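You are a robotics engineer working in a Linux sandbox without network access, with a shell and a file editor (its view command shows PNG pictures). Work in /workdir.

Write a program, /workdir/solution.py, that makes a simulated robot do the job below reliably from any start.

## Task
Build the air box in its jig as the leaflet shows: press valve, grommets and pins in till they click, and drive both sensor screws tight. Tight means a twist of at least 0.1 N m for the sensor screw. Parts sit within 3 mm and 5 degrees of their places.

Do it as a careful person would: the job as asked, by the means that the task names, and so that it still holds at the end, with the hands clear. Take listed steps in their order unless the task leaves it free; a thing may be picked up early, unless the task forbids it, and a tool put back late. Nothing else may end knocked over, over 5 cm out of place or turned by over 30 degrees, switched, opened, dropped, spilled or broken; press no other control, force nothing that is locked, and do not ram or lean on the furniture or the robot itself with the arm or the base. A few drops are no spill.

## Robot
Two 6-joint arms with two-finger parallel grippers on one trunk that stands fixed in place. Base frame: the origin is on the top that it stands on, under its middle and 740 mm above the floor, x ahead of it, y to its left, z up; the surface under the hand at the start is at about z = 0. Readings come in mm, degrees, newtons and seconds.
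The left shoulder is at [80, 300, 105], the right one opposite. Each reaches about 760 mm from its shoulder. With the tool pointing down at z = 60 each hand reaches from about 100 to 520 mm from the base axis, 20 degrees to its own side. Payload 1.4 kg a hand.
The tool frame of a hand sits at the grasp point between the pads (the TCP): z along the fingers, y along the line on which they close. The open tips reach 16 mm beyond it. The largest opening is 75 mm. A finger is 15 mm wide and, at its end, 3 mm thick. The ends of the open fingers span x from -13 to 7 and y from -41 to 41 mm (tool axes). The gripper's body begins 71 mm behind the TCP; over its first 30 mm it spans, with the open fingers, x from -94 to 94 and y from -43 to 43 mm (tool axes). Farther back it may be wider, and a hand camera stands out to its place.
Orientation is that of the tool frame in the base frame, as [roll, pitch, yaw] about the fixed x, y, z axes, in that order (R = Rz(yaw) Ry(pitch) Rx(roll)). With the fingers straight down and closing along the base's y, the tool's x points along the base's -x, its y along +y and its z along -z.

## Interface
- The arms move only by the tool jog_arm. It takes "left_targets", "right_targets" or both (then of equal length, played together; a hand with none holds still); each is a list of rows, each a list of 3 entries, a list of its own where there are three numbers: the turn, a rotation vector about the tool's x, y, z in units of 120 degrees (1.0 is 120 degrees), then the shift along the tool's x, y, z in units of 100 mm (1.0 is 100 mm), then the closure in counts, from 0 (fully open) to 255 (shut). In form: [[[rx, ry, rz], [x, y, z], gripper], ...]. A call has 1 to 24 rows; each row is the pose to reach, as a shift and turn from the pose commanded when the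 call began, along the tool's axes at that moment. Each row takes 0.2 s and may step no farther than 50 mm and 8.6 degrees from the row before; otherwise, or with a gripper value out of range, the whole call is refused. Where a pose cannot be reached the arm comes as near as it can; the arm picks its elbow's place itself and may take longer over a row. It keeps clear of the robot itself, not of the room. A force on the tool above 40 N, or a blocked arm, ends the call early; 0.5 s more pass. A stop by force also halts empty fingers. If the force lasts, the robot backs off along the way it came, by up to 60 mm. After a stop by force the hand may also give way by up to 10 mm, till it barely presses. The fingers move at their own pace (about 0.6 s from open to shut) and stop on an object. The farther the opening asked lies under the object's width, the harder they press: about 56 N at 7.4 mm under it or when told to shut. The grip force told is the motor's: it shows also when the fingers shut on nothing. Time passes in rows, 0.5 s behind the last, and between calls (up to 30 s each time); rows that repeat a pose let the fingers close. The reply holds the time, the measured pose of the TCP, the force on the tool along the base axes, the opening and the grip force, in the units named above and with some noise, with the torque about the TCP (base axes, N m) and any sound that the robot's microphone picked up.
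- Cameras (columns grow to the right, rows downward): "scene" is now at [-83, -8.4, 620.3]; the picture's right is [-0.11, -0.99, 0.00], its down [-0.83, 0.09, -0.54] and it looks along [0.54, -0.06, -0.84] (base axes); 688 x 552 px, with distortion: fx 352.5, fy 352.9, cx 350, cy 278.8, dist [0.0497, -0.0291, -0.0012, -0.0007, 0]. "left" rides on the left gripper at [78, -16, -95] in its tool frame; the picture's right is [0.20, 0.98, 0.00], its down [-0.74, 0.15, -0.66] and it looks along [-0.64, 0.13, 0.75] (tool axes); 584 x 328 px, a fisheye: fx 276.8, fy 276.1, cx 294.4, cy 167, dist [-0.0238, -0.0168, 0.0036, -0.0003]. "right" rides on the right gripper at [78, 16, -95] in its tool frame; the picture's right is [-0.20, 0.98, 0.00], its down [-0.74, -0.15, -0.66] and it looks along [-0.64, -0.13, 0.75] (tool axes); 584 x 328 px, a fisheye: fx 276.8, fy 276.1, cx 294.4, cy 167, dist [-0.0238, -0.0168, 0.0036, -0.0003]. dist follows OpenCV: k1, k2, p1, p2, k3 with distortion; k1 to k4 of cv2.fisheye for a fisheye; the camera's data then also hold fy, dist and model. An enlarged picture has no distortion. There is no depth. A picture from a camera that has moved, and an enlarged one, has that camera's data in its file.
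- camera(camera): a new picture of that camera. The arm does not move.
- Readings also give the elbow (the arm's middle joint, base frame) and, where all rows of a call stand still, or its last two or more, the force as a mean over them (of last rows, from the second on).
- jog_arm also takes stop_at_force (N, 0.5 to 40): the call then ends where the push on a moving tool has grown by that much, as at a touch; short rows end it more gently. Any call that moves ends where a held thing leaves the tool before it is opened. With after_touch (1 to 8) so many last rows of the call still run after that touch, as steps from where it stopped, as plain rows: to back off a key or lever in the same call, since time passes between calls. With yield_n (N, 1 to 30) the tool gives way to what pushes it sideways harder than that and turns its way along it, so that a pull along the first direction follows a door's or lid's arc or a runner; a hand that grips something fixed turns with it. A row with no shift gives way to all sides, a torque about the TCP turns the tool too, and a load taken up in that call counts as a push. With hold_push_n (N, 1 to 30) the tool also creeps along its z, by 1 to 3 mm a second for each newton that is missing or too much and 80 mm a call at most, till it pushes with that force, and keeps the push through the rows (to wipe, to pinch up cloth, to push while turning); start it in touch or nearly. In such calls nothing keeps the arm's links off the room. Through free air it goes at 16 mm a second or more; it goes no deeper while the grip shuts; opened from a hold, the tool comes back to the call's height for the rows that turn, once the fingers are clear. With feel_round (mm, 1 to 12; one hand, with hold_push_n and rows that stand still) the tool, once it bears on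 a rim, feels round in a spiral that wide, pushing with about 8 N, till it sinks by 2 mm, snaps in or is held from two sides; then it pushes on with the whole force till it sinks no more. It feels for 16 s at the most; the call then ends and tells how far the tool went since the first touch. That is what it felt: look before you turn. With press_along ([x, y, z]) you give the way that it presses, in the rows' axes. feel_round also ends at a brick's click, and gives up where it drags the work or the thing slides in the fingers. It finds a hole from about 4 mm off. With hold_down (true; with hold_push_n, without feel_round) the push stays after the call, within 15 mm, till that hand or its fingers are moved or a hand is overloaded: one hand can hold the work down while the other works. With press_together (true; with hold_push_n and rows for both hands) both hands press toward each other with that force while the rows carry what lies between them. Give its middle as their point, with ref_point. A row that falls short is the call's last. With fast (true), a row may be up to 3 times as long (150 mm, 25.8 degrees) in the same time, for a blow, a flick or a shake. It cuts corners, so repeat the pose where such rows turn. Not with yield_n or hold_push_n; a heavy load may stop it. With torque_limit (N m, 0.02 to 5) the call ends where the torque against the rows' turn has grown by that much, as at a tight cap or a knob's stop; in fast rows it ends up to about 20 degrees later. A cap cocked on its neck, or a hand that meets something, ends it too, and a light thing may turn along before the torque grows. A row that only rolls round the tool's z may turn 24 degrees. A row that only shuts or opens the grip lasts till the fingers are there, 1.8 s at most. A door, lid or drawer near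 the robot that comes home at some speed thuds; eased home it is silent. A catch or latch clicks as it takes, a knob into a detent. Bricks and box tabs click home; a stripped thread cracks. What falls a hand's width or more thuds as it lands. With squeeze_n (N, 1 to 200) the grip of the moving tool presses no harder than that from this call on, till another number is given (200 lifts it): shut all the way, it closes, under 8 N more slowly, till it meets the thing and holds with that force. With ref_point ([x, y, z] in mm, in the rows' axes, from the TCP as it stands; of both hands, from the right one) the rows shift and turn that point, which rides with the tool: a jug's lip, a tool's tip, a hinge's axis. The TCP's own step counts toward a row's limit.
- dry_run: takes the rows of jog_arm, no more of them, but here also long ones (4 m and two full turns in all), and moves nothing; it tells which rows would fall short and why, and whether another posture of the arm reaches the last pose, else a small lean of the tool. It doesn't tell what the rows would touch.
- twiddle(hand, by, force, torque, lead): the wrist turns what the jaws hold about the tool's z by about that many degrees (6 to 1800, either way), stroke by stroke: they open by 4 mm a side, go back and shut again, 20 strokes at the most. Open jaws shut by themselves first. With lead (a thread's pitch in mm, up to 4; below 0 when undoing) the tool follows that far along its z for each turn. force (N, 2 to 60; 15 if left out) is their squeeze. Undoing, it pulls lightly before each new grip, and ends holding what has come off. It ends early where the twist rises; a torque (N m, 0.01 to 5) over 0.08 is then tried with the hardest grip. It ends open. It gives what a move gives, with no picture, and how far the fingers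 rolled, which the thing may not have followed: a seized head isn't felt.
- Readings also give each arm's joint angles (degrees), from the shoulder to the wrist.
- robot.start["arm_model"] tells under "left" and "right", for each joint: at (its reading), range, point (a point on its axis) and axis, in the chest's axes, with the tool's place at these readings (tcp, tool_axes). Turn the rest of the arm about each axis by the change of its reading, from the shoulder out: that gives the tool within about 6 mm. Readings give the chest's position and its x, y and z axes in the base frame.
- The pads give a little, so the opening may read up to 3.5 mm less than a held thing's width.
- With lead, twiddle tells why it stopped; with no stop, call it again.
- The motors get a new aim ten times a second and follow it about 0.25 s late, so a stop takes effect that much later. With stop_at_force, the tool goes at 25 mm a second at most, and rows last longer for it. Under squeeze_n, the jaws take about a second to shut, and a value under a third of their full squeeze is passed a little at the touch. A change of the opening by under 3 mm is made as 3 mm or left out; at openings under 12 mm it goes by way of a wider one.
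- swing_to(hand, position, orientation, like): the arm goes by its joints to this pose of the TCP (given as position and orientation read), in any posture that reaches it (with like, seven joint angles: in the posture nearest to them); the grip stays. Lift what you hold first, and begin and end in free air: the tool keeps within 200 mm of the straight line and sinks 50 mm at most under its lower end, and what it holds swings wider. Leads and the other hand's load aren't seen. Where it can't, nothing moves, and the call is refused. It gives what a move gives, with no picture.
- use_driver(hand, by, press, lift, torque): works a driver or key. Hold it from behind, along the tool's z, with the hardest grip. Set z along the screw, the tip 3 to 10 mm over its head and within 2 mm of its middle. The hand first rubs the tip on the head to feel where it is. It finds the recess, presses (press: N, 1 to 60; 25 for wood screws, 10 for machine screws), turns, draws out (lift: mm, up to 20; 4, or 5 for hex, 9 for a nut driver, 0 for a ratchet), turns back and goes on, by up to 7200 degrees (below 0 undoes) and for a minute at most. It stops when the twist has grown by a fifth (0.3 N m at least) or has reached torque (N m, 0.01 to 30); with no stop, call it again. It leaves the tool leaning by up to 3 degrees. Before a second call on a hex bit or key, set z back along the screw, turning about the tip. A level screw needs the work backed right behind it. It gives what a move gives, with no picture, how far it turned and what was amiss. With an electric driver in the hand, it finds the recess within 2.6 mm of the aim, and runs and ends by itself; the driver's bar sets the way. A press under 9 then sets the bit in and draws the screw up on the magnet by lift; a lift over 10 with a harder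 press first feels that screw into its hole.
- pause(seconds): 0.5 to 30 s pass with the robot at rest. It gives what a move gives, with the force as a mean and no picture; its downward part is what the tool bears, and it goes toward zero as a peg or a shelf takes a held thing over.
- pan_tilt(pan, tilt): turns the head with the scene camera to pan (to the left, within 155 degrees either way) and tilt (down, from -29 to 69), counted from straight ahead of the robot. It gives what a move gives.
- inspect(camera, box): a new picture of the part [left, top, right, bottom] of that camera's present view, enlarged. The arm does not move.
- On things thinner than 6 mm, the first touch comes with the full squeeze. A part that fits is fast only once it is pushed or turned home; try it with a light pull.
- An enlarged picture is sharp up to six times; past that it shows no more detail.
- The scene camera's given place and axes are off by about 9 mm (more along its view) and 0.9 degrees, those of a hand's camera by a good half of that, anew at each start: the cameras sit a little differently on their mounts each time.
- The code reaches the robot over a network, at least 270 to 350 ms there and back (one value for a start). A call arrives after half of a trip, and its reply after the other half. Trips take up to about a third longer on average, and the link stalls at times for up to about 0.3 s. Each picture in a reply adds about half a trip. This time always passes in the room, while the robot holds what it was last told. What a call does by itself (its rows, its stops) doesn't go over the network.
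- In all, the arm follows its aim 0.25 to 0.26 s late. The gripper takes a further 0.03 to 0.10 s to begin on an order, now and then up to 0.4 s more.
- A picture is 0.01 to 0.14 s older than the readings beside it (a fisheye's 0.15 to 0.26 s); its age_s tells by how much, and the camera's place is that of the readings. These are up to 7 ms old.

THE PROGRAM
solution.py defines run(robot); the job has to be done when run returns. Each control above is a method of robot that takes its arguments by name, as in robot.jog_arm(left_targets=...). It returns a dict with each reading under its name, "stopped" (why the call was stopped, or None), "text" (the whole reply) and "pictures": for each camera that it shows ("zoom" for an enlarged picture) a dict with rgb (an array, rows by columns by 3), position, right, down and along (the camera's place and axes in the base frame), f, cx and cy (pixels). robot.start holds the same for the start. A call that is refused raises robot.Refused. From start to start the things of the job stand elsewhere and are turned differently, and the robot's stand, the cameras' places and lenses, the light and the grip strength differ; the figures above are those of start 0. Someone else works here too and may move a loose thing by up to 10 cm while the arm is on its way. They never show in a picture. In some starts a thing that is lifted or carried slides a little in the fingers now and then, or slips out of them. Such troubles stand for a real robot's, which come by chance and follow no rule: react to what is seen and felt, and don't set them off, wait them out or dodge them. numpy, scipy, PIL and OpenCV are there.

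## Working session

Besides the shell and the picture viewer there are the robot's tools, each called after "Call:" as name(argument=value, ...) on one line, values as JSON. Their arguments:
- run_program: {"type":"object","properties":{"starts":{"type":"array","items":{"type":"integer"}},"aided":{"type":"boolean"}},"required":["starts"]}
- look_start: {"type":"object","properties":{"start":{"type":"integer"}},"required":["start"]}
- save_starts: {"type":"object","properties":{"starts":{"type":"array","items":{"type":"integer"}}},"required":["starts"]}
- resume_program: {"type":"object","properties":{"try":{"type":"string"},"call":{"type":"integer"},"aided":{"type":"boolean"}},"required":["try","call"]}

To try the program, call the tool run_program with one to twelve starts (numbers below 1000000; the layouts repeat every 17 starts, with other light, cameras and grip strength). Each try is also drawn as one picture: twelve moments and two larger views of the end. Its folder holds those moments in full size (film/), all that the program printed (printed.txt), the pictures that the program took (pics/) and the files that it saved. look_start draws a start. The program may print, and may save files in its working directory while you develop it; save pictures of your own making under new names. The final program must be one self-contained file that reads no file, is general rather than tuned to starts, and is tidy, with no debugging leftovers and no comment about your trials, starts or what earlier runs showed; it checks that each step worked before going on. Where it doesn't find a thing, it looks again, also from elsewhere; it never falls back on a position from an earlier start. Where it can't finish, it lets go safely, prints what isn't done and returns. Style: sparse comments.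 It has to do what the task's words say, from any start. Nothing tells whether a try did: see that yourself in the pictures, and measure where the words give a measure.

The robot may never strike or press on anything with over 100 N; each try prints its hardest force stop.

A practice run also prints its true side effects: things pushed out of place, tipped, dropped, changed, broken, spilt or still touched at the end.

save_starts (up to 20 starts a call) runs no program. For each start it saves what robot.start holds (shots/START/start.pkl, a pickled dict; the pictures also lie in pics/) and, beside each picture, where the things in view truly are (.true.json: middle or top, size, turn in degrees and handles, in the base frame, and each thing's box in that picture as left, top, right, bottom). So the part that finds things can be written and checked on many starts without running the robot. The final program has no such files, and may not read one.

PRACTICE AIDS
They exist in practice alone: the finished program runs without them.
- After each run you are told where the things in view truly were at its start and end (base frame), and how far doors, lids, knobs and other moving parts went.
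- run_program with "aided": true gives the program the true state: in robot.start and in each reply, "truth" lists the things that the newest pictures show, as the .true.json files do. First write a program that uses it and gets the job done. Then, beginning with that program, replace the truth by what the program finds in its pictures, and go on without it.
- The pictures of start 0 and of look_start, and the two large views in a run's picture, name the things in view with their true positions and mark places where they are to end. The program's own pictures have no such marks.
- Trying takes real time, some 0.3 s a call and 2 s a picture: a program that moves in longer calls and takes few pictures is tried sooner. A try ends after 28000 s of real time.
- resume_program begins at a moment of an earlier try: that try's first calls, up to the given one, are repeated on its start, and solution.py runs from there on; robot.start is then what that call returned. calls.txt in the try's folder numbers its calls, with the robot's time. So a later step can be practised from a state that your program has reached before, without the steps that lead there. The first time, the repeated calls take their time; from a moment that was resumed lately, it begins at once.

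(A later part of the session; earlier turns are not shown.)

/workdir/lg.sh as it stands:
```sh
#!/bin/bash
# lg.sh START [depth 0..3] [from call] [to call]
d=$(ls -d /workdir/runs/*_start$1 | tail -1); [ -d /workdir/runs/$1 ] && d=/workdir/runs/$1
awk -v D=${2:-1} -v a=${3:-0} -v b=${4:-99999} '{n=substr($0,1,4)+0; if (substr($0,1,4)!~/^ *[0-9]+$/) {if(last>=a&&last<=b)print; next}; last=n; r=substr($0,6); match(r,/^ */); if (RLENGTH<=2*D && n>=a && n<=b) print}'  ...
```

```bash
cd /workdir && cat src/f_plan.py
```

```text
# ---------------------------------------------------------------- grips

TIP = np.array([[6.5, 0, 15.5], [-4, 0, 15.5], [-7.5, 0, 12]])
PAD = np.array([1., 0, 8])
# Round parts as radius and height of the head, and radius and length of the shank.
HEADS = {'valve': (11, 11, 7, 7.2), 'grommet': (14.5, 10.8, 10, 11), 'pin': (8, 13, 4, 16), 'screw': (5.4, 4.1, 2.9, 14)}
NARROW = 5
ROUND_SCREW = 2 * HEADS['screw'][0] + NARROW


def hand_outline():
    """Points on the shut hand and wrist as x, y, z, the finger that carries them and their class of margin."""
    points = []
    for z in np.r_[15.5, 12:-13:-4, -20:-61:-8]:
        back, front, thick = (np.interp(-z, -FINGER[:, 0], FINGER[:, k]) for k in (1, 2, 3))
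        points += [(x, side * y, z, side, 1 + (z < -15)) for x in np.linspace(back, front, 2 + (z > 15) + 2 * (z < -15))
                   for y in (0, thick) for side in (-1, 1)]
    points += [(x, y, z, 0, 3) for x in np.linspace(-94, 12, 6) for y in np.linspace(-43, 43, 5) for z in (-66, -95)]
    points += [(x, y, z, 0, 3) for x, z in ((35, -85), (55, -85), (78, -90), (95, -88), (106, -108), (95, -128))
               for y in (-34, -11, 11, 34)]
    points += [(30 * math.cos(t) - 44, 30 * math.sin(t), z, 0, 3) for t in np.arange(8) * math.pi / 4
               for z in (-115, -140, -165)]
    return np.array(points)


HAND = hand_outline()


def hand_points(opening):
    return HAND[:, :3] + np.multiply.outer(np.multiply.outer(opening / 2, HAND[:, 3]), (0, 1, 0))


def opening_for(kind, width):
    return np.minimum(width + (16 if kind in LARGE else 10 if kind == 'screw' else 12), OPEN)


class Grips:
    """Tool poses in a part's frame with their widths and costs, and the turns that leave the part the same."""

    def __init__(self, grips, turns=(0,), clear_of=None):
        if clear_of:
            grips = [g for g in grips if clear_of.distance(apply(g[0], hand_points(g[1] + 8))).min() > 1]
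        self.poses, self.widths, self.costs = map(np.array, zip(*grips))
        self.angles, self.turns = turns, np.array([pose(R=rz(a)) for a in turns])


def reaching(R, centre, beyond):
    """A tool pose with its pads at a point on a lying part's axis and its tips no farther than beyond past the axis."""
    tool = centre - R @ PAD
    side = np.sign(R[0, 2])
    tool[0] -= side * max(0, (side * (tool + TIP @ R.T)[:, 0]).max() - beyond)
    return pose(tool, R)


def round_grips(radius, height, shank, length):
    """Grips across a round head from all angles, and some across the shank or end to end that only serve to carry."""
    grips, flat = [], height < 5
    beyond = radius - min(2, .15 * radius)
    ways = [(lean, beyond, 0.) for lean in range(-175, 181, 5)] + [(lean, 2.8, 1.5) for lean in range(30, 60, 5) if flat]
    for lean, past, cost in ways:
        T = reaching(ry(180 + lean), np.array([0, 0, height / 2]), past)
        tips = apply(T, TIP)[:, 2]
        T[2, 3] += max(0, (-4 if flat else 2) - tips.min()) * (abs(lean) < 70)
        T[2, 3] -= max(0, tips.max() - height + 2) * (abs(lean) > 110)
        grips.append((T, 2 * radius, cost))
    past = shank if flat else beyond
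    for flip in (0, 180):
        endwise = reaching(ry(90) @ rz(90 + flip), np.array([0, 0, (height - length) / 2]), past - 1)
        grips += [(endwise @ pose((-x, 0, 0)), height + length, 5 + x) for x in (0, 3.5)]
        if length > 12:
            grips += [(reaching(ry(90 + lean) @ rz(flip), np.array([0, 0, -.62 * length]), past - .7), 2 * shank, 6.)
                      for lean in (-30, -15, 0, 15)]
    return Grips(grips, np.arange(0, 360, 7.5 if flat else 15))


def side_grips(centre, width, turn, floor, most, cost=0., depths=(0,)):
    """Grips that close level across a place, leaning by up to most either way, with the tips above floor."""
    grips = []
    for flip, depth, lean in itertools.product((0, 180), depths, np.arange(-most, most + 1, 7.5)):
        R = rz(turn + flip) @ ry(180 + lean)
        tool = centre - R @ (PAD - depth * UP)
        tool[2] += max(0, floor - (tool + TIP @ R.T)[:, 2].min())
        grips.append((pose(tool, R), width, cost - .1 * depth))
    return grips


def on_tips(foot, R, x, width=0.):
    """A tool pose whose fingers' lowest corner is level with foot, and whose end is over it at x."""
    tool = foot - R @ (x, 0, TIP[0, 2])
    tool[2] += foot[2] - (tool + TIP @ R.T)[:, 2].min() + abs(R[2, 1]) * (width / 2 + FINGER[0, 3])
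    return pose(tool, R)


GRIPS = {kind: round_grips(*sizes) for kind, sizes in HEADS.items()}
GRIPS['housing'] = Grips(
    [g for a in (-1, 1) for g in side_grips(np.array([0, 65.8 * a, 60]), 3.6, 0, 57, 37.5)
     + side_grips(np.array([96.5 * a, 0, 60]), 3.2, 90, 57, 37.5, 3)] + side_grips(np.array([0, 83, 26]), 38, 90, 10, 7.5, 4),
    clear_of=SHAPES['housing'])
GRIPS['filter'] = Grips(side_grips(np.array([0, 0, 46]), 12, 0, 41, 52.5)
                        + side_grips(np.array([0, 0, 46]), 50, 90, 41, 52.5, 1), (0, 180), SHAPES['filter'])
GRIPS['cover'] = Grips(side_grips(np.array([-6, 0, 50]), 36, 0, 42, 60) + side_grips(np.array([54, 0, 65]), 44, 90, 59, 60, 1.5),
                       clear_of=SHAPES['cover'])
GRIPS['sensor'] = Grips(side_grips(np.array([0, 0, 14]), 23.2, 90, 7, 90, 0, (0, -5))
                        + side_grips(np.array([0, -6.2, 14]), 34.5, 0, 7, 90, 1, (0, -5)))
# The shut fingers with their lowest corner on the origin.
TOUCHES = Grips([(on_tips(np.zeros(3), ry(180 + lean), np.interp(lean, (-10, 10), (6.5, -4))), 0, 0.)
                 for lean in range(-50, 51, 10)], np.arange(0, 360, 15))


def resting(kind, R):
    """A part turned by R, standing on a level plane with its middle over the origin."""
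    shape = SHAPES[kind]
    return pose(np.r_[-(R @ shape.middle)[:2], -(shape.corners @ R[2]).min()], R)


def stable_turns(shape, centre):
    faces = np.unique(ConvexHull(shape.corners).equations.round(3), axis=0)
    feet = centre - faces[:, :3] * (faces @ np.r_[centre, 1])[:, None]
    downs = faces[(feet @ faces[:, :3].T + faces[:, 3]).max(1) < .2, :3]
    return [turn_onto(down + [1e-6, 0, 0], -UP) for down in downs]


RESTS = {kind: [resting(kind, R) for R in turns] for kind, turns in dict(
    **dict.fromkeys(PLATES + LARGE, [rz(0)]), sensor=stable_turns(SHAPES['sensor'], np.array([0, -1, 7.])),
    valve=map(ry, (0, 180, 90, 77, 64)), grommet=map(ry, (0, 180, 90, 78, 66)), pin=map(ry, (90, 180)),
    screw=map(ry, (78, 180))).items()}

# ---------------------------------------------------------------- room to move

MARGINS, GAPS = (0, 1, 4, 10, 25), np.array([0, 0, 2, 5, 40])
RISE = pose(UP) - pose()
CORNER, CELLS = np.array([-400, -1100]), np.array([1400, 2200])


def relief(thing):
    """The heights of a thing on the grid of cells, as its first cell and a patch."""
    corners = apply(thing.T, thing.shape.corners)
    first = np.floor(corners[:, :2].min(0)).astype(int) - 1
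    patch = np.zeros(np.ceil(corners[:, :2].max(0)).astype(int) + 2 - first, np.float32)
    for planes, ball in zip(thing.shape.planes, thing.shape.balls):
        normals = planes[:, :3] @ thing.T[:3, :3].T
        ends, rise = planes[:, 3] + normals @ thing.T[:3, 3] + .3, np.where(np.abs(normals[:, 2]) < 1e-5, 1e-5, normals[:, 2])
        centre = apply(thing.T, ball[:3])[:2] - first
        (x0, y0), (x1, y1) = np.maximum(centre - ball[3] - 1, 0).astype(int), np.minimum(centre + ball[3] + 2, patch.shape).astype(int)
        x, y = np.ogrid[x0 + first[0]:x1 + first[0], y0 + first[1]:y1 + first[1]]
        z = ((ends - normals[:, 0] * x[..., None]) - normals[:, 1] * y[..., None]) / rise
        top, bottom = z[..., rise > 0].min(-1), z[..., rise < 0].max(-1)
        patch[x0:x1, y0:y1] = np.maximum(patch[x0:x1, y0:y1], np.where(top >= bottom, top - .3, 0))
    return first - CORNER, patch


class Ground:
    """How high things stand on the bench, widened by each of the margins."""

    def __init__(self, things, unknown):
        heights = unknown.copy()
        for thing in things:
            if thing.relief is None or norm(between(thing.relief[0], thing.T)) > .3:
                thing.relief = thing.T, *relief(thing)
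            _, (x, y), patch = thing.relief
            if min(x, y) >= 0 and np.all(np.add((x, y), patch.shape) <= CELLS):
                area = heights[x:x + patch.shape[0], y:y + patch.shape[1]]
                np.maximum(area, patch, out=area)
        heights = np.int16(10 * heights + .5)
        self.tenths = np.array([cv2.dilate(heights, np.ones((2 * m + 1,) * 2)) for m in MARGINS])

    def height(self, points, margin=1):
        x, y = np.moveaxis(np.clip(np.round(points[..., :2]).astype(int) - CORNER, 0, CELLS - 1), -1, 0)
        return self.tenths[margin, x, y] / 10

    def clearance(self, arm, q, opening, load=None, care=0):
        """How far the arm at each of these readings is from touching the bench or itself; care shifts the margins."""
        frames = arm.frames(q)
        tool = frames[-1]
        hand = hand_points(np.broadcast_to(opening, len(q)))
        classes = HAND[:, 4].astype(int)
        if load is not None:
            hand = np.concatenate([hand, np.broadcast_to(load, (len(q), *load.shape))], 1)
            classes = np.r_[classes, np.ones(len(load), int)]
        points = hand @ tool[:, :3, :3].transpose(0, 2, 1) + tool[:, None, :3, 3]
        gaps = points[..., 2] - self.height(points, np.minimum(classes + care, 4)) - GAPS[classes]
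        elbow, wrist, knuckle = (frame[:, None, :3, 3] for frame in frames[2:5])
        motor = knuckle - np.array([[35], [68]]) * frames[3][:, None, :3, 0]
        limbs = np.concatenate([elbow, (elbow + wrist) / 2, wrist, knuckle, motor], 1)
        out = np.minimum(gaps.min(1), (limbs[..., 2] - self.height(limbs, 4) - GAPS[4]).min(1))
        return np.minimum(out, crowding(arm, q) - 50)


def crowding(arm, q):
    """How near the hand comes to the middle of the arm's own links, its foot or the pole."""
    frames = arm.frames(q)
    points = HAND[HAND[:, 2] > -130, :3][::3] @ frames[-1][:, :3, :3].transpose(0, 2, 1) + frames[-1][:, None, :3, 3]
    foot, shoulder, elbow, wrist = (frame[:, None, :3, 3] for frame in frames[:4])
    out = norm(points[..., :2], axis=-1).min(1) + 12
    for a, b in ((foot * (1, 1, 0), foot), (shoulder, elbow), (elbow, wrist)):
        t = np.clip(np.sum((points - a) * (b - a), -1) / np.sum((b - a) ** 2, -1), 0, 1)
        out = np.minimum(out, norm(points - a - t[..., None] * (b - a), axis=-1).min(1))
    for posture in arm.refused:
        out[norm((q - posture) * (1, 1, 1, .7, .7, .4), axis=1) < 7] = 0
    return out


def climb(arm, q, heights):
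    """Postures above q, leaning outward and drawn in as far as the wrist needs."""
    T, (out, axis) = arm.frames(q)[-1], rz(q[0]).T[:2]
    changes = sorted(itertools.product(range(0, 70, 2), (0, 15, 30, 60, 90)), key=lambda c: c[0] + c[1])
    poses = np.array([pose(T[:3, 3] - pull * out, rot(-lean * axis) @ T[:3, :3]) for lean, pull in changes])
    postures = [q]
    for height in heights:
        options = arm.reach(poses + height * RISE)
        options = options[leeway(options) > min(5, leeway(q) - .1)]
        postures.append(options[0] if len(options) else postures[-1])
    return postures


def resample(corners, step):
    """Joint angles along a chain of postures, about a step of the hand apart, and the way gone at each."""
    corners = np.array(corners)
    way = np.r_[0, np.cumsum(1e-6 + norm(np.diff(corners, axis=0) * (7, 7, 6, 5, 5, 4.5), axis=1))]
    at = step(way[-1]) if callable(step) else np.linspace(0, way[-1], int(way[-1] / step) + 2)
    return np.array([np.interp(at, way, c) for c in corners.T]).T, at


def route(arm, start, goal, ground, opening, load):
    """A chain of postures that stays well clear of everything once it has left its ends, or as clear as can be; or None."""
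    heights = (15, 30, 50, 75, 105, 140, 180, 230)
    up, down = climb(arm, start, heights), climb(arm, goal, heights)
    ends = min(ground.clearance(arm, np.array([start, goal]), opening, load).min(), 0) - .5

    def chains():
        yield [up[:a + 1] + down[b::-1] for a in range(len(up)) for b in range(len(down))]
        middle = np.array([-5, 85, 65, 0, 0.])
        vias = [[np.r_[start[0], middle], np.r_[goal[0], middle]]]
        vias += [[q] for q in np.where(arm.chance.random((60, 6)) < .5, up[4], down[4]) + arm.chance.normal(0, 12, (60, 6))
                 if leeway(q) > 5 and ground.clearance(arm, q[None], opening, load, 3) > 30]
        yield [up[:a + 1] + via + down[b::-1] for via in vias[:25] for a, b in ((1, 1), (3, 3), (5, 5), (8, 8), (1, 5), (5, 1))]

    fallbacks = [(0., None)]
    for options in chains():
        for chain in sorted(options, key=lambda c: resample(c, 1e3)[1][-1]):
            path, _ = resample(chain, 14)
            tips = arm.frames(path)[-1][:, :3, 3]
            aside = np.minimum(*(norm((tips - end) * (1, 1, .05), axis=1) for end in tips[[0, -1]]))
            spare = ground.clearance(arm, path, opening, load) - ends
            wide = np.where(aside < 40, 99, ground.clearance(arm, path, opening, load, 3))
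            if np.all(spare >= np.minimum(.4 * aside, 15)) and np.all(wide > np.minimum(30, .3 * aside)):
                return chain
            if np.all(spare >= np.minimum(.1 * aside, 4)):
                fallbacks.append((np.min(spare / (np.minimum(aside, 60) + 1)), chain))
    return max(fallbacks, key=lambda f: f[0])[1]


def grip_costs(arm, kind, T, ground, push=0., lift=30., grips=None, slack=0.):
    """What each grip, in each of the part's turns, costs with the part at T; inf where it can't be had."""
    grips = grips or GRIPS[kind]
    tools = T @ grips.turns[None] @ grips.poses[:, None]
    costs = np.full(tools.shape[:2], np.inf)
    k, s = np.nonzero((tools[..., 2, 2] < -.1) & (np.abs(tools[..., 2, 1]) < .45))
    tools = tools[k, s]
    q = arm.reach(tools)
    room = np.minimum(leeway(q), leeway(arm.reach(tools + lift * RISE)) + 2)
    if push:
        room = np.minimum(room, leeway(q + wind_up(arm.frames(q), -push * UP, tools[:, :3, 3])) + 2)
    keep = room > 3
    if keep.any():
        k, s, q, room, tools = (x[keep] for x in (k, s, q, room, tools))
        gap, tight = ground.clearance(arm, q, opening_for(kind, grips.widths[k])), np.zeros(len(q))
        for spare in (NARROW, 1):
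            short = gap < -slack
            if short.any():
                gap[short] = ground.clearance(arm, q[short], grips.widths[k[short]] + spare, care=-1)
                tight += short * (1 + (spare < NARROW))
        lean = np.arccos(np.clip(-tools[:, 2, 2], -1, 1)) / DEG
        sight = np.linspace(PAD, arm.eye[:3, 3], 14)[2:] @ tools[:, :3, :3].transpose(0, 2, 1) + tools[:, None, :3, 3]
        blind = np.any(ground.height(sight, 0) > sight[..., 2] + 8, 1)
        if kind in LARGE:
            blind = blind + np.maximum(.6 - unit(sight[:, -1] - sight[:, 0])[:, 2], 0)
        costs[k, s] = np.where(gap < -slack, np.inf, grips.costs[k] / 2 + (lean / 35) ** 2 + 40 * tools[:, 2, 1] ** 2
                               + 8 / room + .5 / (.3 + np.maximum(gap, 0)) - 2 * np.minimum(gap, 0)
                               + 3 * tight + 5 * blind + np.maximum(110 - crowding(arm, q), 0) / 8)
    return costs


def cheapest_way(arms, kind, start, goals, stops, ground, ready, slack):
    """The legs (arm, grip, where to) that bring a part to one of its goals, by way of stops if need be.

    A goal is (cost, pose, push, lift); a stop is (pose at which it is let go, pose in which it comes to rest).
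    The arm that is ready is preferred; slack is how far the first grip may cut into the margins.
    """
    def costs(T, *how, **options):
        return np.concatenate([grip_costs(arm, kind, T, ground, *how, **options).min(1) + arm.handicap[kind]
                               + (arm is not ready) for arm in arms])

    leave, enter = [costs(start, slack=slack)], [np.inf]
    finish = np.array([goal[0] + costs(*goal[1:]) for goal in goals])
    best = [(0., [])]
    for extra in ([], stops):
        for release, rest in extra:
            enter.append(costs(release))
            leave.append(costs(rest) if np.isfinite(enter[-1]).any() else enter[-1])
            best.append((np.inf, []))
        for _ in range(3 * bool(extra)):
            reached = np.array([total + c for (total, _), c in zip(best, leave)])
            for n in range(1, len(best)):
                i, k = np.unravel_index(np.argmin(reached + enter[n]), reached.shape)
                if reached[i, k] + enter[n][k] + 6 < best[n][0]:
                    best[n] = reached[i, k] + enter[n][k] + 6, best[i][1] + [(k, extra[n - 1][0])]
        totals = np.array([total + c for (total, _), c in zip(best, leave)])[:, None] + finish
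        i, g, k = np.unravel_index(np.argmin(totals), totals.shape)
        if totals[i, g, k] < 12 or extra is stops:
            break
    if not np.isfinite(totals[i, g, k]):
        return None
    count = len(GRIPS[kind].poses)
    return totals[i, g, k], [(arms[k // count], k % count, T) for k, T in best[i][1] + [(k, goals[g][1])]]


def free_spots(ground, mat, radius, arms, keep_off, most):
    """Bare places on the mat where the arms work well, spread out, the roomiest first."""
    step = 4
    heights = ground.tenths[2, ::step, ::step] / 10
    room, tall = (step * cv2.distanceTransform(np.uint8(free), cv2.DIST_L2, 5) for free in (mat & (heights < 1), heights < 30))
    cells = np.argwhere(room > radius + 14)
    spots, room, tall = cells * step + CORNER, room[tuple(cells.T)], tall[tuple(cells.T)]
    reach = np.array([norm(spots - (60, 300 * arm.side), axis=1) for arm in arms])
    merit = (np.minimum(room - radius, 50) + .5 * np.minimum(tall, 120) + .6 * np.minimum(norm(spots - keep_off, axis=1), 230)
             - np.maximum(190 - norm(spots, axis=1), 0) - np.maximum(110 - spots[:, 0], 0))
    chosen = []
    for zone in itertools.islice(itertools.cycle([reach.max(0)] + list(reach)), most):
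        value = merit - np.maximum(np.abs(zone - 290) - 50, 0)
        if len(value) and value.max() > 0:
            chosen.append(spots[value.argmax()])
            merit = merit - 300 * np.maximum(1 - norm(spots - chosen[-1], axis=1) * math.sqrt(most) / 240, 0)
    return chosen


def stops_for(kind, spots):
    """Where a part may be set down on its way, as (pose when let go, pose at rest)."""
    yaws = range(0, 360, 45)
    if kind in ('valve', 'grommet'):
        poses = [(ry(0), ry(0))] + [(rz(yaw) @ ry(tilt), rz(yaw) @ ry(90)) for yaw in yaws for tilt in (90, 102)]
    elif kind in HEADS:
        poses = [(rz(yaw) @ RESTS[kind][0][:3, :3],) * 2 for yaw in yaws]
    else:
        poses = [(rz(yaw) @ R,) * 2 for yaw in yaws for R in [rx(0), rx(-90)][:1 + (kind == 'sensor')]]
    return [tuple(shifted(resting(kind, R), (*spot, 0)) for R in pair) for spot in spots for pair in poses]


def widest_stroke(arm, foot, ground):
    """The cost and the tool's poses of the best clockwise turn of the fingers round a screw that stands at foot."""
    step, best = 4, (np.inf, None)
    outward = unit(np.cross(foot - (60, 300 * arm.side, 0), UP))
    for lean, x, tilt in itertools.product(range(-55, 51, 5), (-3.5, -1, 1.5, 4), (0, 4, 8)):
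        start = on_tips(foot, ry(180 + lean), x)
        rise = apply(start, (x, 0, TIP[0, 2]))[2] - foot[2] + 5 * math.sin(tilt * DEG)
        if rise > 2.1 or x + 6.5 * math.sin(lean * DEG) > 5.5:
            continue
        tools = np.array([on_tips(foot, rot(tilt * outward) @ rz(-yaw) @ start[:3, :3], x, 11) for yaw in range(0, 360, step)])
        q = arm.reach(tools)
        good = (leeway(q) > 1.5) & (leeway(arm.reach(tools + 9 * RISE)) > 0)
        if good.any():
            good[good] = (ground.clearance(arm, q[good], ROUND_SCREW, care=-1) > -.6) & (crowding(arm, q[good]) > 75)
        for count in range(15, 4, -1):
            windows = (np.arange(len(tools))[:, None] + np.arange(count)) % len(tools)
            windows = windows[good[windows].all(1) & (np.abs(np.diff(q[windows], axis=1)).max((1, 2)) < 20)]
            if len(windows):
                room = np.minimum(leeway(q)[windows].min(1), 8)
                cost = 2 * rise + .3 * tilt + abs(lean) / 30 - .2 * room.max() - 10 * math.log(count - 2.5)
                best = min(best, (cost, tools[windows[room.argmax()]]), key=lambda b: b[0])
                break
    return best
```

```bash
cd /workdir && ./lg.sh 143 1 | cut -c1-170 | tail -75
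```

```text
   0 STEP 0 find the parts robot 0s real 0s cpu 1s mem 111
   0   recover
  36   survey 
  36   calibrate left
  62 STEP 1 fit the housing robot 129s real 238s cpu 43s mem 294
  62   pick left sensor k 57 at [133.7 -25.1 10.9] tilt 62
  72   set_down [185.0 -85.8 23.7] tilt 0
  81   pick left pin k 14 at [319.7 -113.7 20.0] tilt 89
  93   set_down [193.1 38.9 8.0] tilt 90
 103   pick left pin k 52 at [298.7 -41.8 20.0] tilt 90
 115   set_down [200.0 89.5 8.0] tilt 90
 123   pick left screw k 47 at [303.9 -151.5 16.6] tilt 77
 137   set_down [148.0 32.8 5.5] tilt 78
 149   pick left housing k 43 at [452.3 247.7 34.5] tilt 0
 161   insert housing tilt 0
 167   feel_way 1 ray [0.1 -0.9 -0.4] lean 30
 175   feel_way -> True False
 180 STEP 7 fit the cover robot 368s real 450s cpu 70s mem 294
 184   calibrate right
 200   pick right cover k 30 at [505.7 -454.6 38.9] tilt 0
 213   insert cover tilt 0
 219   feel_way 1 ray [0.8 -0.1 -0.5] lean 23
 230   feel_way -> True False
 235 STEP 8 fit the pin robot 493s real 527s cpu 77s mem 294
 239   pick left pin k 46 at [203.3 87.4 8.0] tilt 90
 253   insert pin tilt 0
 259   feel_way 1 ray [0.2 -0.1 -1.0] lean 51
 274   feel_way -> True True
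 280 STEP 9 fit the pin robot 602s real 659s cpu 94s mem 294
 280   pick left pin k 14 at [193.1 40.1 8.0] tilt 90
 291   set_down [246.9 453.1 8.0] tilt 90
 300   pick left pin k 24 at [250.7 453.0 8.1] tilt 89
 309   insert pin tilt 0
 316   feel_way 1 ray [0.4 -0.9 0.0] lean 54
 326   feel_way -> True True
 331 STEP 10 fit the pin robot 717s real 771s cpu 111s mem 294
 331   pick left pin k 56 at [517.9 19.5 8.0] tilt 92
 341   set_down [177.1 510.9 8.0] tilt 90
 351   pick left pin k 24 at [173.0 510.4 8.0] tilt 90
 363   insert pin tilt 0
 369   feel_way 1 ray [0.9 -0.4 0.0] lean 55
 380   feel_way -> True True
 385 STEP 11 fit the pin robot 843s real 930s cpu 124s mem 294
 389   pick right pin k 78 at [225.9 132.1 8.0] tilt 90
 395   pick -> the pin is not where it was w 40.40
 395 !! Setback: the pin is not where it was
 395   recover
 415   survey 
 415   pick left pin k 82 at [172.5 55.1 8.0] tilt 90
 428   set_down [122.5 144.0 8.0] tilt 90
 440   pick right pin k 24 at [123.1 144.8 8.1] tilt 90
 443   pick -> the arm would meet the robot w 40.40
 443 !! Setback: the arm would meet the robot
 443   recover
 457   survey 
 457   pick right pin k 44 at [123.1 144.8 8.1] tilt 90
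 460   pick -> the arm would meet the robot w 40.40
 460 !! Setback: the arm would meet the robot
 460 GAVE UP fit the pin
 461 END housing [1.0 -1.0 47.0] -90.00 0 [12.0, 82.0]
 461 END filter [183.0 -60.0 29.0] -89.00 0 [0.0, 58.0]
 461 END cover [0.0 -1.0 115.0] -90.00 0 [75.0, 154.0]
 461 END sensor [-148.0 8.0 24.0] 0.00 0 [0.0, 48.0]
 461 END valve [242.0 219.0 9.0] -88.00 0 [0.0, 18.0]
 461 END grommet [-185.0 175.0 11.0] 132.00 0 [0.0, 23.0]
 461 END grommet [-179.0 319.0 11.0] 159.00 0 [0.0, 23.0]
 461 END grommet [-150.0 90.0 11.0] -174.00 0 [0.0, 23.0]
 461 END pin [-81.0 59.0 88.0] -158.00 0 [73.0, 102.0]
 461 END pin [-213.0 245.0 8.0] -90.00 90 [-3.0, 19.0]
 461 END pin [79.0 59.0 87.0] 128.00 0 [72.0, 101.0]
 461 END pin [-81.0 -61.0 87.0] 172.00 0 [72.0, 101.0]
 461 END screw [-187.0 128.0 4.0] -41.00 78 [-4.0, 13.0]
 461 END screw [-161.0 -95.0 4.0] -154.00 78 [-4.0, 13.0]
```

```bash
cd /workdir && ./lg.sh 143 3 384 461 | cut -c1-200 | grep -v END; grep -n "dry_run" runs/*_start143/calls.txt | tail -3 | cut -c1-300
```

```text
 385       locate l [0.1 0.1 0.2 0.0 0.2 -0.0] jig0.79 sta0.92 hou0.68 cov0.81
 385     gauge pin True [-0.0 -0.0 -0.0 -0.4 -0.4 0.0] sup 0.86 TRUE-est [-2.0 0.8 0.6] tilt 0/1
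 385 STEP 11 fit the pin robot 843s real 930s cpu 124s mem 294
 385       plan pin [225.9 132.1 8.0] 3.0s 21.55 r90 r55
 389   pick right pin k 78 at [225.9 132.1 8.0] tilt 90
 395       locate r [0.4 -1.2 1.2 0.1 -0.0 0.0] jig0.94 rac0.97
 395     see pin the pin is not where it was [0.0 0.0 0.0 0.0 0.0 0.0] sup 0.06 TRUE-est [-53.9 -77.1 0.0] tilt 90/90
 395   pick -> the pin is not where it was w 40.40
 395 !! Setback: the pin is not where it was
 395    at persist fit fetch pick see_part
 395   recover
 415   survey 
 415       plan pin [172.5 55.1 8.0] 3.2s 20.56 l90 r55
 415   pick left pin k 82 at [172.5 55.1 8.0] tilt 90
 420       locate l [0.1 -0.1 -0.1 -0.0 0.0 0.1] jig0.65 rac0.95
 420     see pin  [-0.6 -0.6 0.1 -0.1 0.0 1.1] sup 0.92 TRUE-est [0.1 0.5 -0.1] tilt 90/90
 420     way_in lean 0 aside 0.00 spare 12.00
 422       settle 0.49
 425       settle 1.06
 426     shut 6.80
 428     grip [-0.3 0.1 -0.4 -0.0 0.6 0.3] sup 0.95 w 6.80 TRUE-est [0.0 0.8 -0.0] tilt 90/89
 428       locate l [0.4 0.5 0.4 -0.0 -0.0 0.1] jig0.64 rac0.94
 428   set_down [122.5 144.0 8.0] tilt 90
 431     grip [-0.0 -0.1 0.0 0.0 -0.3 0.0] sup 0.95 w 6.80 TRUE-est [-0.1 1.0 -0.7] tilt 91/91
 431       locate l [0.3 0.3 -0.0 -0.1 0.0 0.2] jig0.54 rac0.92
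 432       settle 0.99
 436       locate l [-0.2 -0.3 0.2 0.0 0.0 -0.0] jig0.56 rac0.89
 436     see pin  [-0.9 0.8 0.1 -0.0 0.1 -0.4] sup 0.90 TRUE-est [-1.1 0.2 -0.1] tilt 90/90
 436       plan pin [123.1 144.8 8.1] 0.5s 7.41 r55
 440   pick right pin k 24 at [123.1 144.8 8.1] tilt 90
 443   pick -> the arm would meet the robot w 40.40
 443 !! Setback: the arm would meet the robot
 443    at persist fit fetch pick travel check
 443   recover
 457   survey 
 457       plan pin [123.1 144.8 8.1] 0.5s 6.53 r45
 457   pick right pin k 44 at [123.1 144.8 8.1] tilt 90
 460   pick -> the arm would meet the robot w 40.40
 460 !! Setback: the arm would meet the robot
 460    at persist fit fetch pick travel check
 460 GAVE UP fit the pin
443:443 963.8 s dry_run
444:444 964.2 s dry_run
460:460 988.2 s dry_run
```

```bash
cd /workdir && ./lg.sh 137 1 | cut -c1-150 | grep -v END | tail -60
```

```text
   0 STEP 0 find the parts robot 0s real 0s cpu 1s mem 111
   0   recover
  39   survey 
  39   calibrate right
  63 STEP 1 fit the housing robot 132s real 264s cpu 50s mem 287
  63   pick right sensor k 61 at [331.3 -126.2 35.8] tilt 0
  75   set_down [155.0 25.8 23.7] tilt 0
  85   pick right pin k 72 at [267.0 -11.6 20.0] tilt 90
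  94   set_down [148.0 -534.5 8.0] tilt 90
 106   calibrate left
 122   pick left housing k 3 at [482.2 194.6 35.0] tilt 0
 131   insert housing tilt 0
 137   feel_way 1 ray [0.2 -0.8 -0.6] lean 15
 144   feel_way -> True False
 149 STEP 7 fit the cover robot 334s real 447s cpu 82s mem 302
 153   pick right cover k 16 at [454.5 -428.4 38.9] tilt 0
 164   insert cover tilt 0
 170   feel_way 1 ray [0.1 0.8 -0.6] lean 15
 174   feel_way -> True False
 179 STEP 12 fit the sensor robot 404s real 506s cpu 88s mem 302
 183   pick left sensor k 7 at [152.0 30.9 23.9] tilt 0
 196   insert sensor tilt 0
 202   feel_way 1 ray [1.0 0.2 -0.3] lean 37
 222   feel_way -> True False
 227 STEP 13 fit the screw robot 520s real 640s cpu 102s mem 302
 227   pick left screw k 27 at [208.4 -161.4 4.6] tilt 78
 228   pick -> the arm would meet the robot w 29.00
 228 !! Setback: the arm would meet the robot
 228   recover
 244   survey 
 244   pick left screw k 43 at [208.4 -161.4 4.6] tilt 78
 261   insert screw tilt 0
 269   feel_way 1 ray [-0.2 0.0 -1.0] lean 39
 278   feel_way -> True False
 285   push_down left screw 9.33 6.83
 298   pick left screw k 31 at [335.9 -47.9 154.3] tilt 20
 308   pick -> the screw is not where it was w 12.00
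 308 !! Setback: the screw is not where it was
 308   recover
 348   survey 
 348   pick left screw k 43 at [318.1 170.5 22.5] tilt 78
 353   pick -> the screw is not where it was w 21.00
 353 !! Setback: the screw is not where it was
 353 GAVE UP fit the screw
```

```bash
cd /workdir && ./lg.sh 137 2 244 353 | cut -c1-200 | grep -v END; ./lg.sh 137 0 | grep END
```

```text
 244   survey 
 244   pick left screw k 43 at [208.4 -161.4 4.6] tilt 78
 251     see screw  [-0.2 -0.2 -0.0 0.0 0.3 -0.1] sup 0.86 TRUE-est [-0.2 0.6 -0.5] tilt 78/77
 251     way_in lean 37 aside 0.00 spare 10.00
 258     shut 9.40
 261     grip [0.6 -0.1 0.2 0.0 1.1 -0.0] sup 0.91 w 9.40 TRUE-est [0.7 1.2 0.2] tilt 77/76
 261   insert screw tilt 0
 266     grip [0.0 0.1 -0.1 -0.3 0.7 -0.2] sup 0.96 w 9.40 TRUE-est [-2.0 -1.1 -0.7] tilt 2/1
 269     grip [-0.1 0.0 0.0 0.0 -0.7 -0.0] sup 0.96 w 9.40 TRUE-est [-0.8 0.7 -0.5] tilt 2/1
 269   feel_way 1 ray [-0.2 0.0 -1.0] lean 39
 272     tap [-0.6 -1.0 7.7] [-0.4 1.6 0.7]  TRUE-est [1.7 2.2 -0.1] tilt 3/2
 272    felt [4.0 -1.0 8.3] P 0.00 err [-0.1 -0.0 -1.1]
 277     tap [-0.2 -1.0 2.9] [-1.1 -0.9 -2.5]  TRUE-est [0.0 2.0 -0.4] tilt 1/1
 278     stir [1.2 -1.2 1.6] [-0.2 -0.9 -0.0]  TRUE-est [-0.3 1.3 0.9] tilt 2/1
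 278    felt [1.3 -1.1 3.3] P 0.94 err [-0.5 0.3 -1.2]
 278   feel_way -> True False
 285     gauge screw True [-0.0 -0.1 6.8 0.0 0.3 0.0] sup 0.53 TRUE-est [-2.9 -1.7 -5.2] tilt 41/0
 285   push_down left screw 9.33 6.83
 291     stir [-6.3 6.1 -12.9] [2.5 0.7 0.3]  
 292     press 9.33 False [-9.5 11.0 -11.6] [1.8 0.8 0.0]  
 298     gauge screw True [0.3 2.6 8.5 -12.8 -15.9 -0.4] sup 0.60 TRUE-est [-4.9 -2.1 -11.3] tilt 23/20
 298   pick left screw k 31 at [335.9 -47.9 154.3] tilt 20
 302     see screw  [-4.5 7.0 0.0 0.1 0.0 -17.1] sup 0.53 TRUE-est [-0.0 -8.7 -11.3] tilt 23/20
 302     way_in lean 40 aside 0.00 spare 10.00
 306     shut 0.00
 308   pick -> the screw is not where it was w 12.00
 308 !! Setback: the screw is not where it was
 308    at persist fit fetch pick
 308   recover
 348   survey 
 348     found screw [318.1 170.5 22.5] TRUE-est [12.9 -220.5 120.5] tilt 23/78
 348   pick left screw k 43 at [318.1 170.5 22.5] tilt 78
 353     see screw the screw is not where it was [0.0 0.0 0.0 0.0 0.0 0.0] sup 0.16 TRUE-est [12.9 -220.5 120.5] tilt 23/78
 353   pick -> the screw is not where it was w 21.00
 353 !! Setback: the screw is not where it was
 353    at persist fit fetch pick see_part
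 353 GAVE UP fit the screw
 358 END housing [1.0 -1.0 47.0] -90.00 0 [12.0, 82.0]
 358 END filter [179.0 -32.0 29.0] 68.00 0 [0.0, 58.0]
 358 END cover [-2.0 -2.0 115.0] -90.00 0 [75.0, 154.0]
 358 END sensor [-8.0 26.0 140.0] -88.00 0 [116.0, 164.0]
 358 END valve [-59.0 473.0 9.0] 174.00 0 [0.0, 18.0]
 358 END grommet [24.0 519.0 11.0] 132.00 0 [0.0, 23.0]
 358 END grommet [-125.0 51.0 11.0] 166.00 0 [0.0, 23.0]
 358 END grommet [-175.0 345.0 11.0] 89.00 0 [0.0, 23.0]
 358 END pin [-119.0 381.0 8.0] -131.00 90 [0.0, 16.0]
 358 END pin [-154.0 225.0 8.0] -150.00 90 [0.0, 16.0]
 358 END pin [56.0 465.0 8.0] -14.00 90 [0.0, 16.0]
 358 END pin [-188.0 -436.0 8.0] 0.00 90 [-3.0, 19.0]
 358 END screw [-34.0 -162.0 4.0] -98.00 78 [-5.0, 14.0]
 358 END screw [-4.0 50.0 143.0] 110.00 23 [132.0, 154.0]
```

```bash
cd /workdir && ./lg.sh 146 1 | cut -c1-150 | grep -v -e END -e felt | tail -42; ./lg.sh 146 0 | grep END | grep -e hous -e cover -e pin
```

```text
 145   pick left housing k 3 at [463.6 220.3 34.8] tilt 0
 156   insert housing tilt 0
 162   feel_way 1 ray [0.1 -0.8 -0.6] lean 14
 169   feel_way -> True False
 174 STEP 7 fit the cover robot 396s real 473s cpu 84s mem 334
 178   pick right cover k 15 at [506.9 -459.9 38.8] tilt 0
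 191   insert cover tilt 0
 197   feel_way 1 ray [0.1 0.9 -0.5] lean 23
 245   feel_way -> False False
 249   feel_way 1.40 ray [0.1 0.9 -0.5] lean 23
 306   feel_way -> False False
 310   feel_way 1.80 ray [0.1 0.9 -0.5] lean 23
 364   feel_way -> True False
 369 STEP 8 fit the pin robot 860s real 1003s cpu 98s mem 334
 369   pick right pin k 45 at [201.0 257.5 8.0] tilt 90
 379   insert pin tilt 0
 384   feel_way 1 ray [-0.0 0.1 -1.0] lean 37
 410   feel_way -> True True
 415   pick right pin k 33 at [255.9 -40.8 91.0] tilt 11
 426   insert pin tilt 0
 431   feel_way 1 ray [0.5 0.6 -0.6] lean 11
 489   feel_way -> False False
 493   feel_way 1.40 ray [0.4 0.6 -0.7] lean 6
 511   feel_way -> True False
 516   push_down right pin 28 1.86
 531   pick right pin k 31 at [260.1 -38.9 89.8] tilt 10
 534   pick -> the pin is not where it was w 27.00
 534 !! Setback: the pin is not where it was
 534   recover
 579   survey  MISSING pin MISSING screw
 587   pick right pin k 38 at [258.7 -41.4 95.2] tilt 10
 599   pick -> the pin is not where it was w 12.00
 599 !! Setback: the pin is not where it was
 599   recover
 643   survey  MISSING pin MISSING screw
 651   push_down right pin 28 9.41
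 668   push_down right pin 36 10.77
 681   push_down right pin 44 9.47
 703   pick left pin k 33 at [259.5 -35.9 95.5] tilt 10
 716   pick -> the pin is not where it was w 12.00
 716 !! Setback: the pin is not where it was
 716 GAVE UP fit the pin
 717 END housing [8.0 -9.0 61.0] -102.00 10 [4.0, 117.0]
 717 END cover [-4.0 -3.0 127.0] -102.00 10 [69.0, 186.0]
 717 END pin [-112.0 444.0 8.0] -147.00 90 [0.0, 16.0]
 717 END pin [-113.0 320.0 8.0] -18.00 90 [0.0, 16.0]
 717 END pin [-65.0 68.0 83.0] 108.00 10 [67.0, 100.0]
 717 END pin [-61.0 434.0 8.0] -16.00 90 [0.0, 16.0]
```

```bash
cd /workdir && ./lg.sh 136 1 | cut -c1-150 | grep -v -e END -e felt | tail -42; ./lg.sh 136 0 | grep END | grep -e hous -e cover -e pin
```

```text
 177 STEP 7 fit the cover robot 364s real 486s cpu 82s mem 311
 181   pick right cover k 31 at [488.3 -422.1 39.0] tilt 0
 194   insert cover tilt 0
 200   feel_way 1 ray [0.8 -0.2 -0.6] lean 16
 221   feel_way -> True False
 226 STEP 8 fit the pin robot 472s real 567s cpu 87s mem 311
 226   pick right pin k 44 at [236.3 -587.0 8.1] tilt 90
 239   insert pin tilt 0
 245   feel_way 1 ray [0.0 0.2 -1.0] lean 35
 262   feel_way -> True True
 267 STEP 9 fit the pin robot 569s real 693s cpu 100s mem 311
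 271   pick left pin k 45 at [330.0 382.3 8.0] tilt 90
 284   insert pin tilt 0
 290   feel_way 1 ray [-0.1 -0.0 -1.0] lean 40
 324   feel_way -> False False
 328   feel_way 1.40 ray [-0.1 0.0 -1.0] lean 39
 360   feel_way -> False False
 364   feel_way 1.80 ray [-0.1 0.0 -1.0] lean 39
 402   feel_way -> False False
 403 !! Setback: the pin does not go in
 403   recover
 405   set_down [253.5 444.0 16.0] tilt 1
 435   survey 
 435   pick left pin k 16 at [370.7 109.5 8.0] tilt 89
 446   set_down [226.9 473.1 8.0] tilt 90
 456   pick left pin k 24 at [227.2 472.6 8.1] tilt 89
 467   insert pin tilt 0
 474   feel_way 1 ray [0.3 -1.0 0.0] lean 53
 482   feel_way -> True True
 487   pick left pin k 30 at [414.3 -40.7 89.7] tilt 20
 498   insert pin tilt 0
 503   feel_way 1 ray [0.7 -0.6 -0.3] lean 37
 516   feel_way -> False False
 520   feel_way 1.40 ray [0.7 -0.6 -0.4] lean 26
 575   feel_way -> False False
 579   feel_way 1.80 ray [0.7 -0.6 -0.5] lean 22
 634   feel_way -> False False
 635 !! Setback: the pin does not go in
 635   recover
 637   set_down [177.3 19.7 16.2] tilt 12
 639 !! Setback: the pin is not where it was
 639 GAVE UP fit the pin
 640 END housing [85.0 11.0 67.0] -88.00 9 [17.0, 116.0]
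 640 END cover [75.0 11.0 133.0] -88.00 9 [80.0, 187.0]
 640 END pin [-3.0 68.0 94.0] 179.00 9 [79.0, 110.0]
 640 END pin [-105.0 265.0 8.0] 93.00 90 [0.0, 16.0]
 640 END pin [-43.0 520.0 15.0] -27.00 180 [0.0, 29.0]
 640 END pin [155.0 74.0 122.0] 149.00 7 [107.0, 138.0]
```

```bash
cd /workdir && ./lg.sh 146 2 379 416 | cut -c1-170; echo; ./lg.sh 136 2 467 504 | cut -c1-170
```

```text
 379     grip [0.8 -0.1 0.7 0.2 11.5 0.2] sup 0.85 w 14.50 TRUE-est [0.8 0.5 1.7] tilt 89/78
 379   insert pin tilt 0
 382     grip [-0.1 0.0 -0.1 0.1 -0.4 0.1] sup 0.83 w 14.50 TRUE-est [-3.4 -0.1 -1.6] tilt 12/1
 384     grip [0.3 -0.1 0.2 0.1 1.9 0.1] sup 0.88 w 14.50 TRUE-est [-4.9 1.4 -0.6] tilt 11/2
 384   feel_way 1 ray [-0.0 0.1 -1.0] lean 37
 387     tap [0.3 -2.4 13.8] [-0.1 -0.4 -1.3]  TRUE-est [-1.8 1.7 -0.6] tilt 13/0
 387    felt [5.4 -2.4 14.4] P 0.00 err [-0.0 -0.1 1.1]
 390     tap [2.6 -1.9 14.6] [-1.7 -0.8 -0.1]  TRUE-est [-1.9 2.7 -0.3] tilt 12/2
 391     stir [1.8 -3.1 5.9] [-1.1 0.3 0.1]  TRUE-est [-1.4 2.0 0.4] tilt 13/1
 392     stir [2.0 -4.0 5.0] [-1.1 -1.3 0.4]  TRUE-est [-1.2 3.0 1.4] tilt 12/2
 392    felt [2.0 -3.9 4.5] P 0.80 err [-0.3 0.4 1.1]
 397     press 30 True [-1.1 -10.6 -2.7] [-3.2 0.4 -0.2]  TRUE-est [1.4 9.1 7.0] tilt 13/3
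 397    felt [-1.1 -10.6 -3.2] P 0.77 err [-0.3 0.4 1.7]
 403     tap [1.8 -2.2 12.4] [-2.4 1.1 2.2]  TRUE-est [-1.0 1.5 -0.5] tilt 11/3
 404     stir [-1.4 -1.3 6.5] [-0.3 -0.4 0.5]  TRUE-est [-0.4 1.1 -0.6] tilt 10/0
 405     stir [-0.7 -2.3 5.5] [0.0 -0.9 -0.3]  TRUE-est [-0.0 2.2 0.4] tilt 9/1
 405    felt [-0.3 -2.9 4.5] P 0.99 err [-0.5 1.4 1.7]
 410     TEXT ['heard: snap'] 
 410     press 30 True [-4.4 -7.0 -3.8] [-2.0 0.8 -0.1]  snap TRUE-est [2.3 6.4 5.7] tilt 5/2
 410    felt [-4.0 -7.6 -4.9] P 0.28 err [-0.5 1.5 1.9]
 410   feel_way -> True True
 415     gauge pin True [-1.6 -2.7 4.2 10.6 -0.3 0.0] sup 0.89 TRUE-est [0.1 1.8 -4.0] tilt 2/11
 415   pick right pin k 33 at [255.9 -40.8 91.0] tilt 11

 467     grip [-0.1 0.1 -0.5 0.1 -2.2 -0.2] sup 0.81 w 14.40 TRUE-est [-0.1 0.2 0.2] tilt 89/87
 467   insert pin tilt 0
 472     grip [-0.0 0.0 0.3 -0.2 2.4 0.2] sup 0.77 w 14.40 TRUE-est [-2.7 0.1 -0.8] tilt 1/1
 474     grip [0.1 -0.1 0.4 0.2 -1.6 -0.3] sup 0.87 w 14.40 TRUE-est [1.1 2.4 0.5] tilt 0/1
 474   feel_way 1 ray [0.3 -1.0 0.0] lean 53
 476     tap [-0.5 -0.3 14.5] [-0.1 0.2 -0.2]  TRUE-est [-1.7 1.0 0.0] tilt 2/0
 477     stir [0.3 0.1 7.2] [-0.3 0.2 0.6]  TRUE-est [-1.5 0.6 1.2] tilt 1/0
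 478     stir [0.1 -0.2 5.2] [-0.7 -0.1 -0.2]  TRUE-est [-1.2 0.8 1.3] tilt 1/1
 479     stir [0.1 -0.6 4.7] [-0.6 -0.2 -0.1]  TRUE-est [-1.2 1.2 0.8] tilt 1/1
 479    felt [0.1 -0.5 5.3] P 1.00 err [-0.1 0.3 0.1]
 482     TEXT ['heard: snap'] 
 482     press 30 True [-3.1 3.4 -7.9] [0.7 1.0 0.3]  snap TRUE-est [2.7 -2.5 7.4] tilt 1/1
 482    felt [-3.1 3.5 -7.3] P 0.00 err [-0.1 0.3 0.1]
 482   feel_way -> True True
 487     gauge pin True [-2.9 2.7 3.1 -19.5 -1.1 -0.2] sup 0.80 TRUE-est [-0.3 -0.3 -2.7] tilt 0/20
 487   pick left pin k 30 at [414.3 -40.7 89.7] tilt 20
 490     see pin  [0.2 0.5 0.1 0.1 -0.1 -10.9] sup 0.64 TRUE-est [-0.4 -0.8 -2.8] tilt 0/19
 490     way_in lean 44 aside 0.00 spare 12.00
 496     shut 14.40
 498     grip [1.4 0.3 3.0 -0.2 12.9 -0.1] sup 0.57 w 14.40 TRUE-est [-1.9 -0.4 -0.8] tilt 1/7
 498   insert pin tilt 0
 501     grip [-0.3 -0.3 -0.1 -0.2 -1.2 0.4] sup 0.58 w 14.40 TRUE-est [0.1 -0.8 -0.9] tilt 3/2
 503     grip [0.0 0.0 0.0 0.0 0.0 0.0] sup 0.46 w 14.40 TRUE-est [1.7 1.0 0.4] tilt 3/1
 503   feel_way 1 ray [0.7 -0.6 -0.3] lean 37
```

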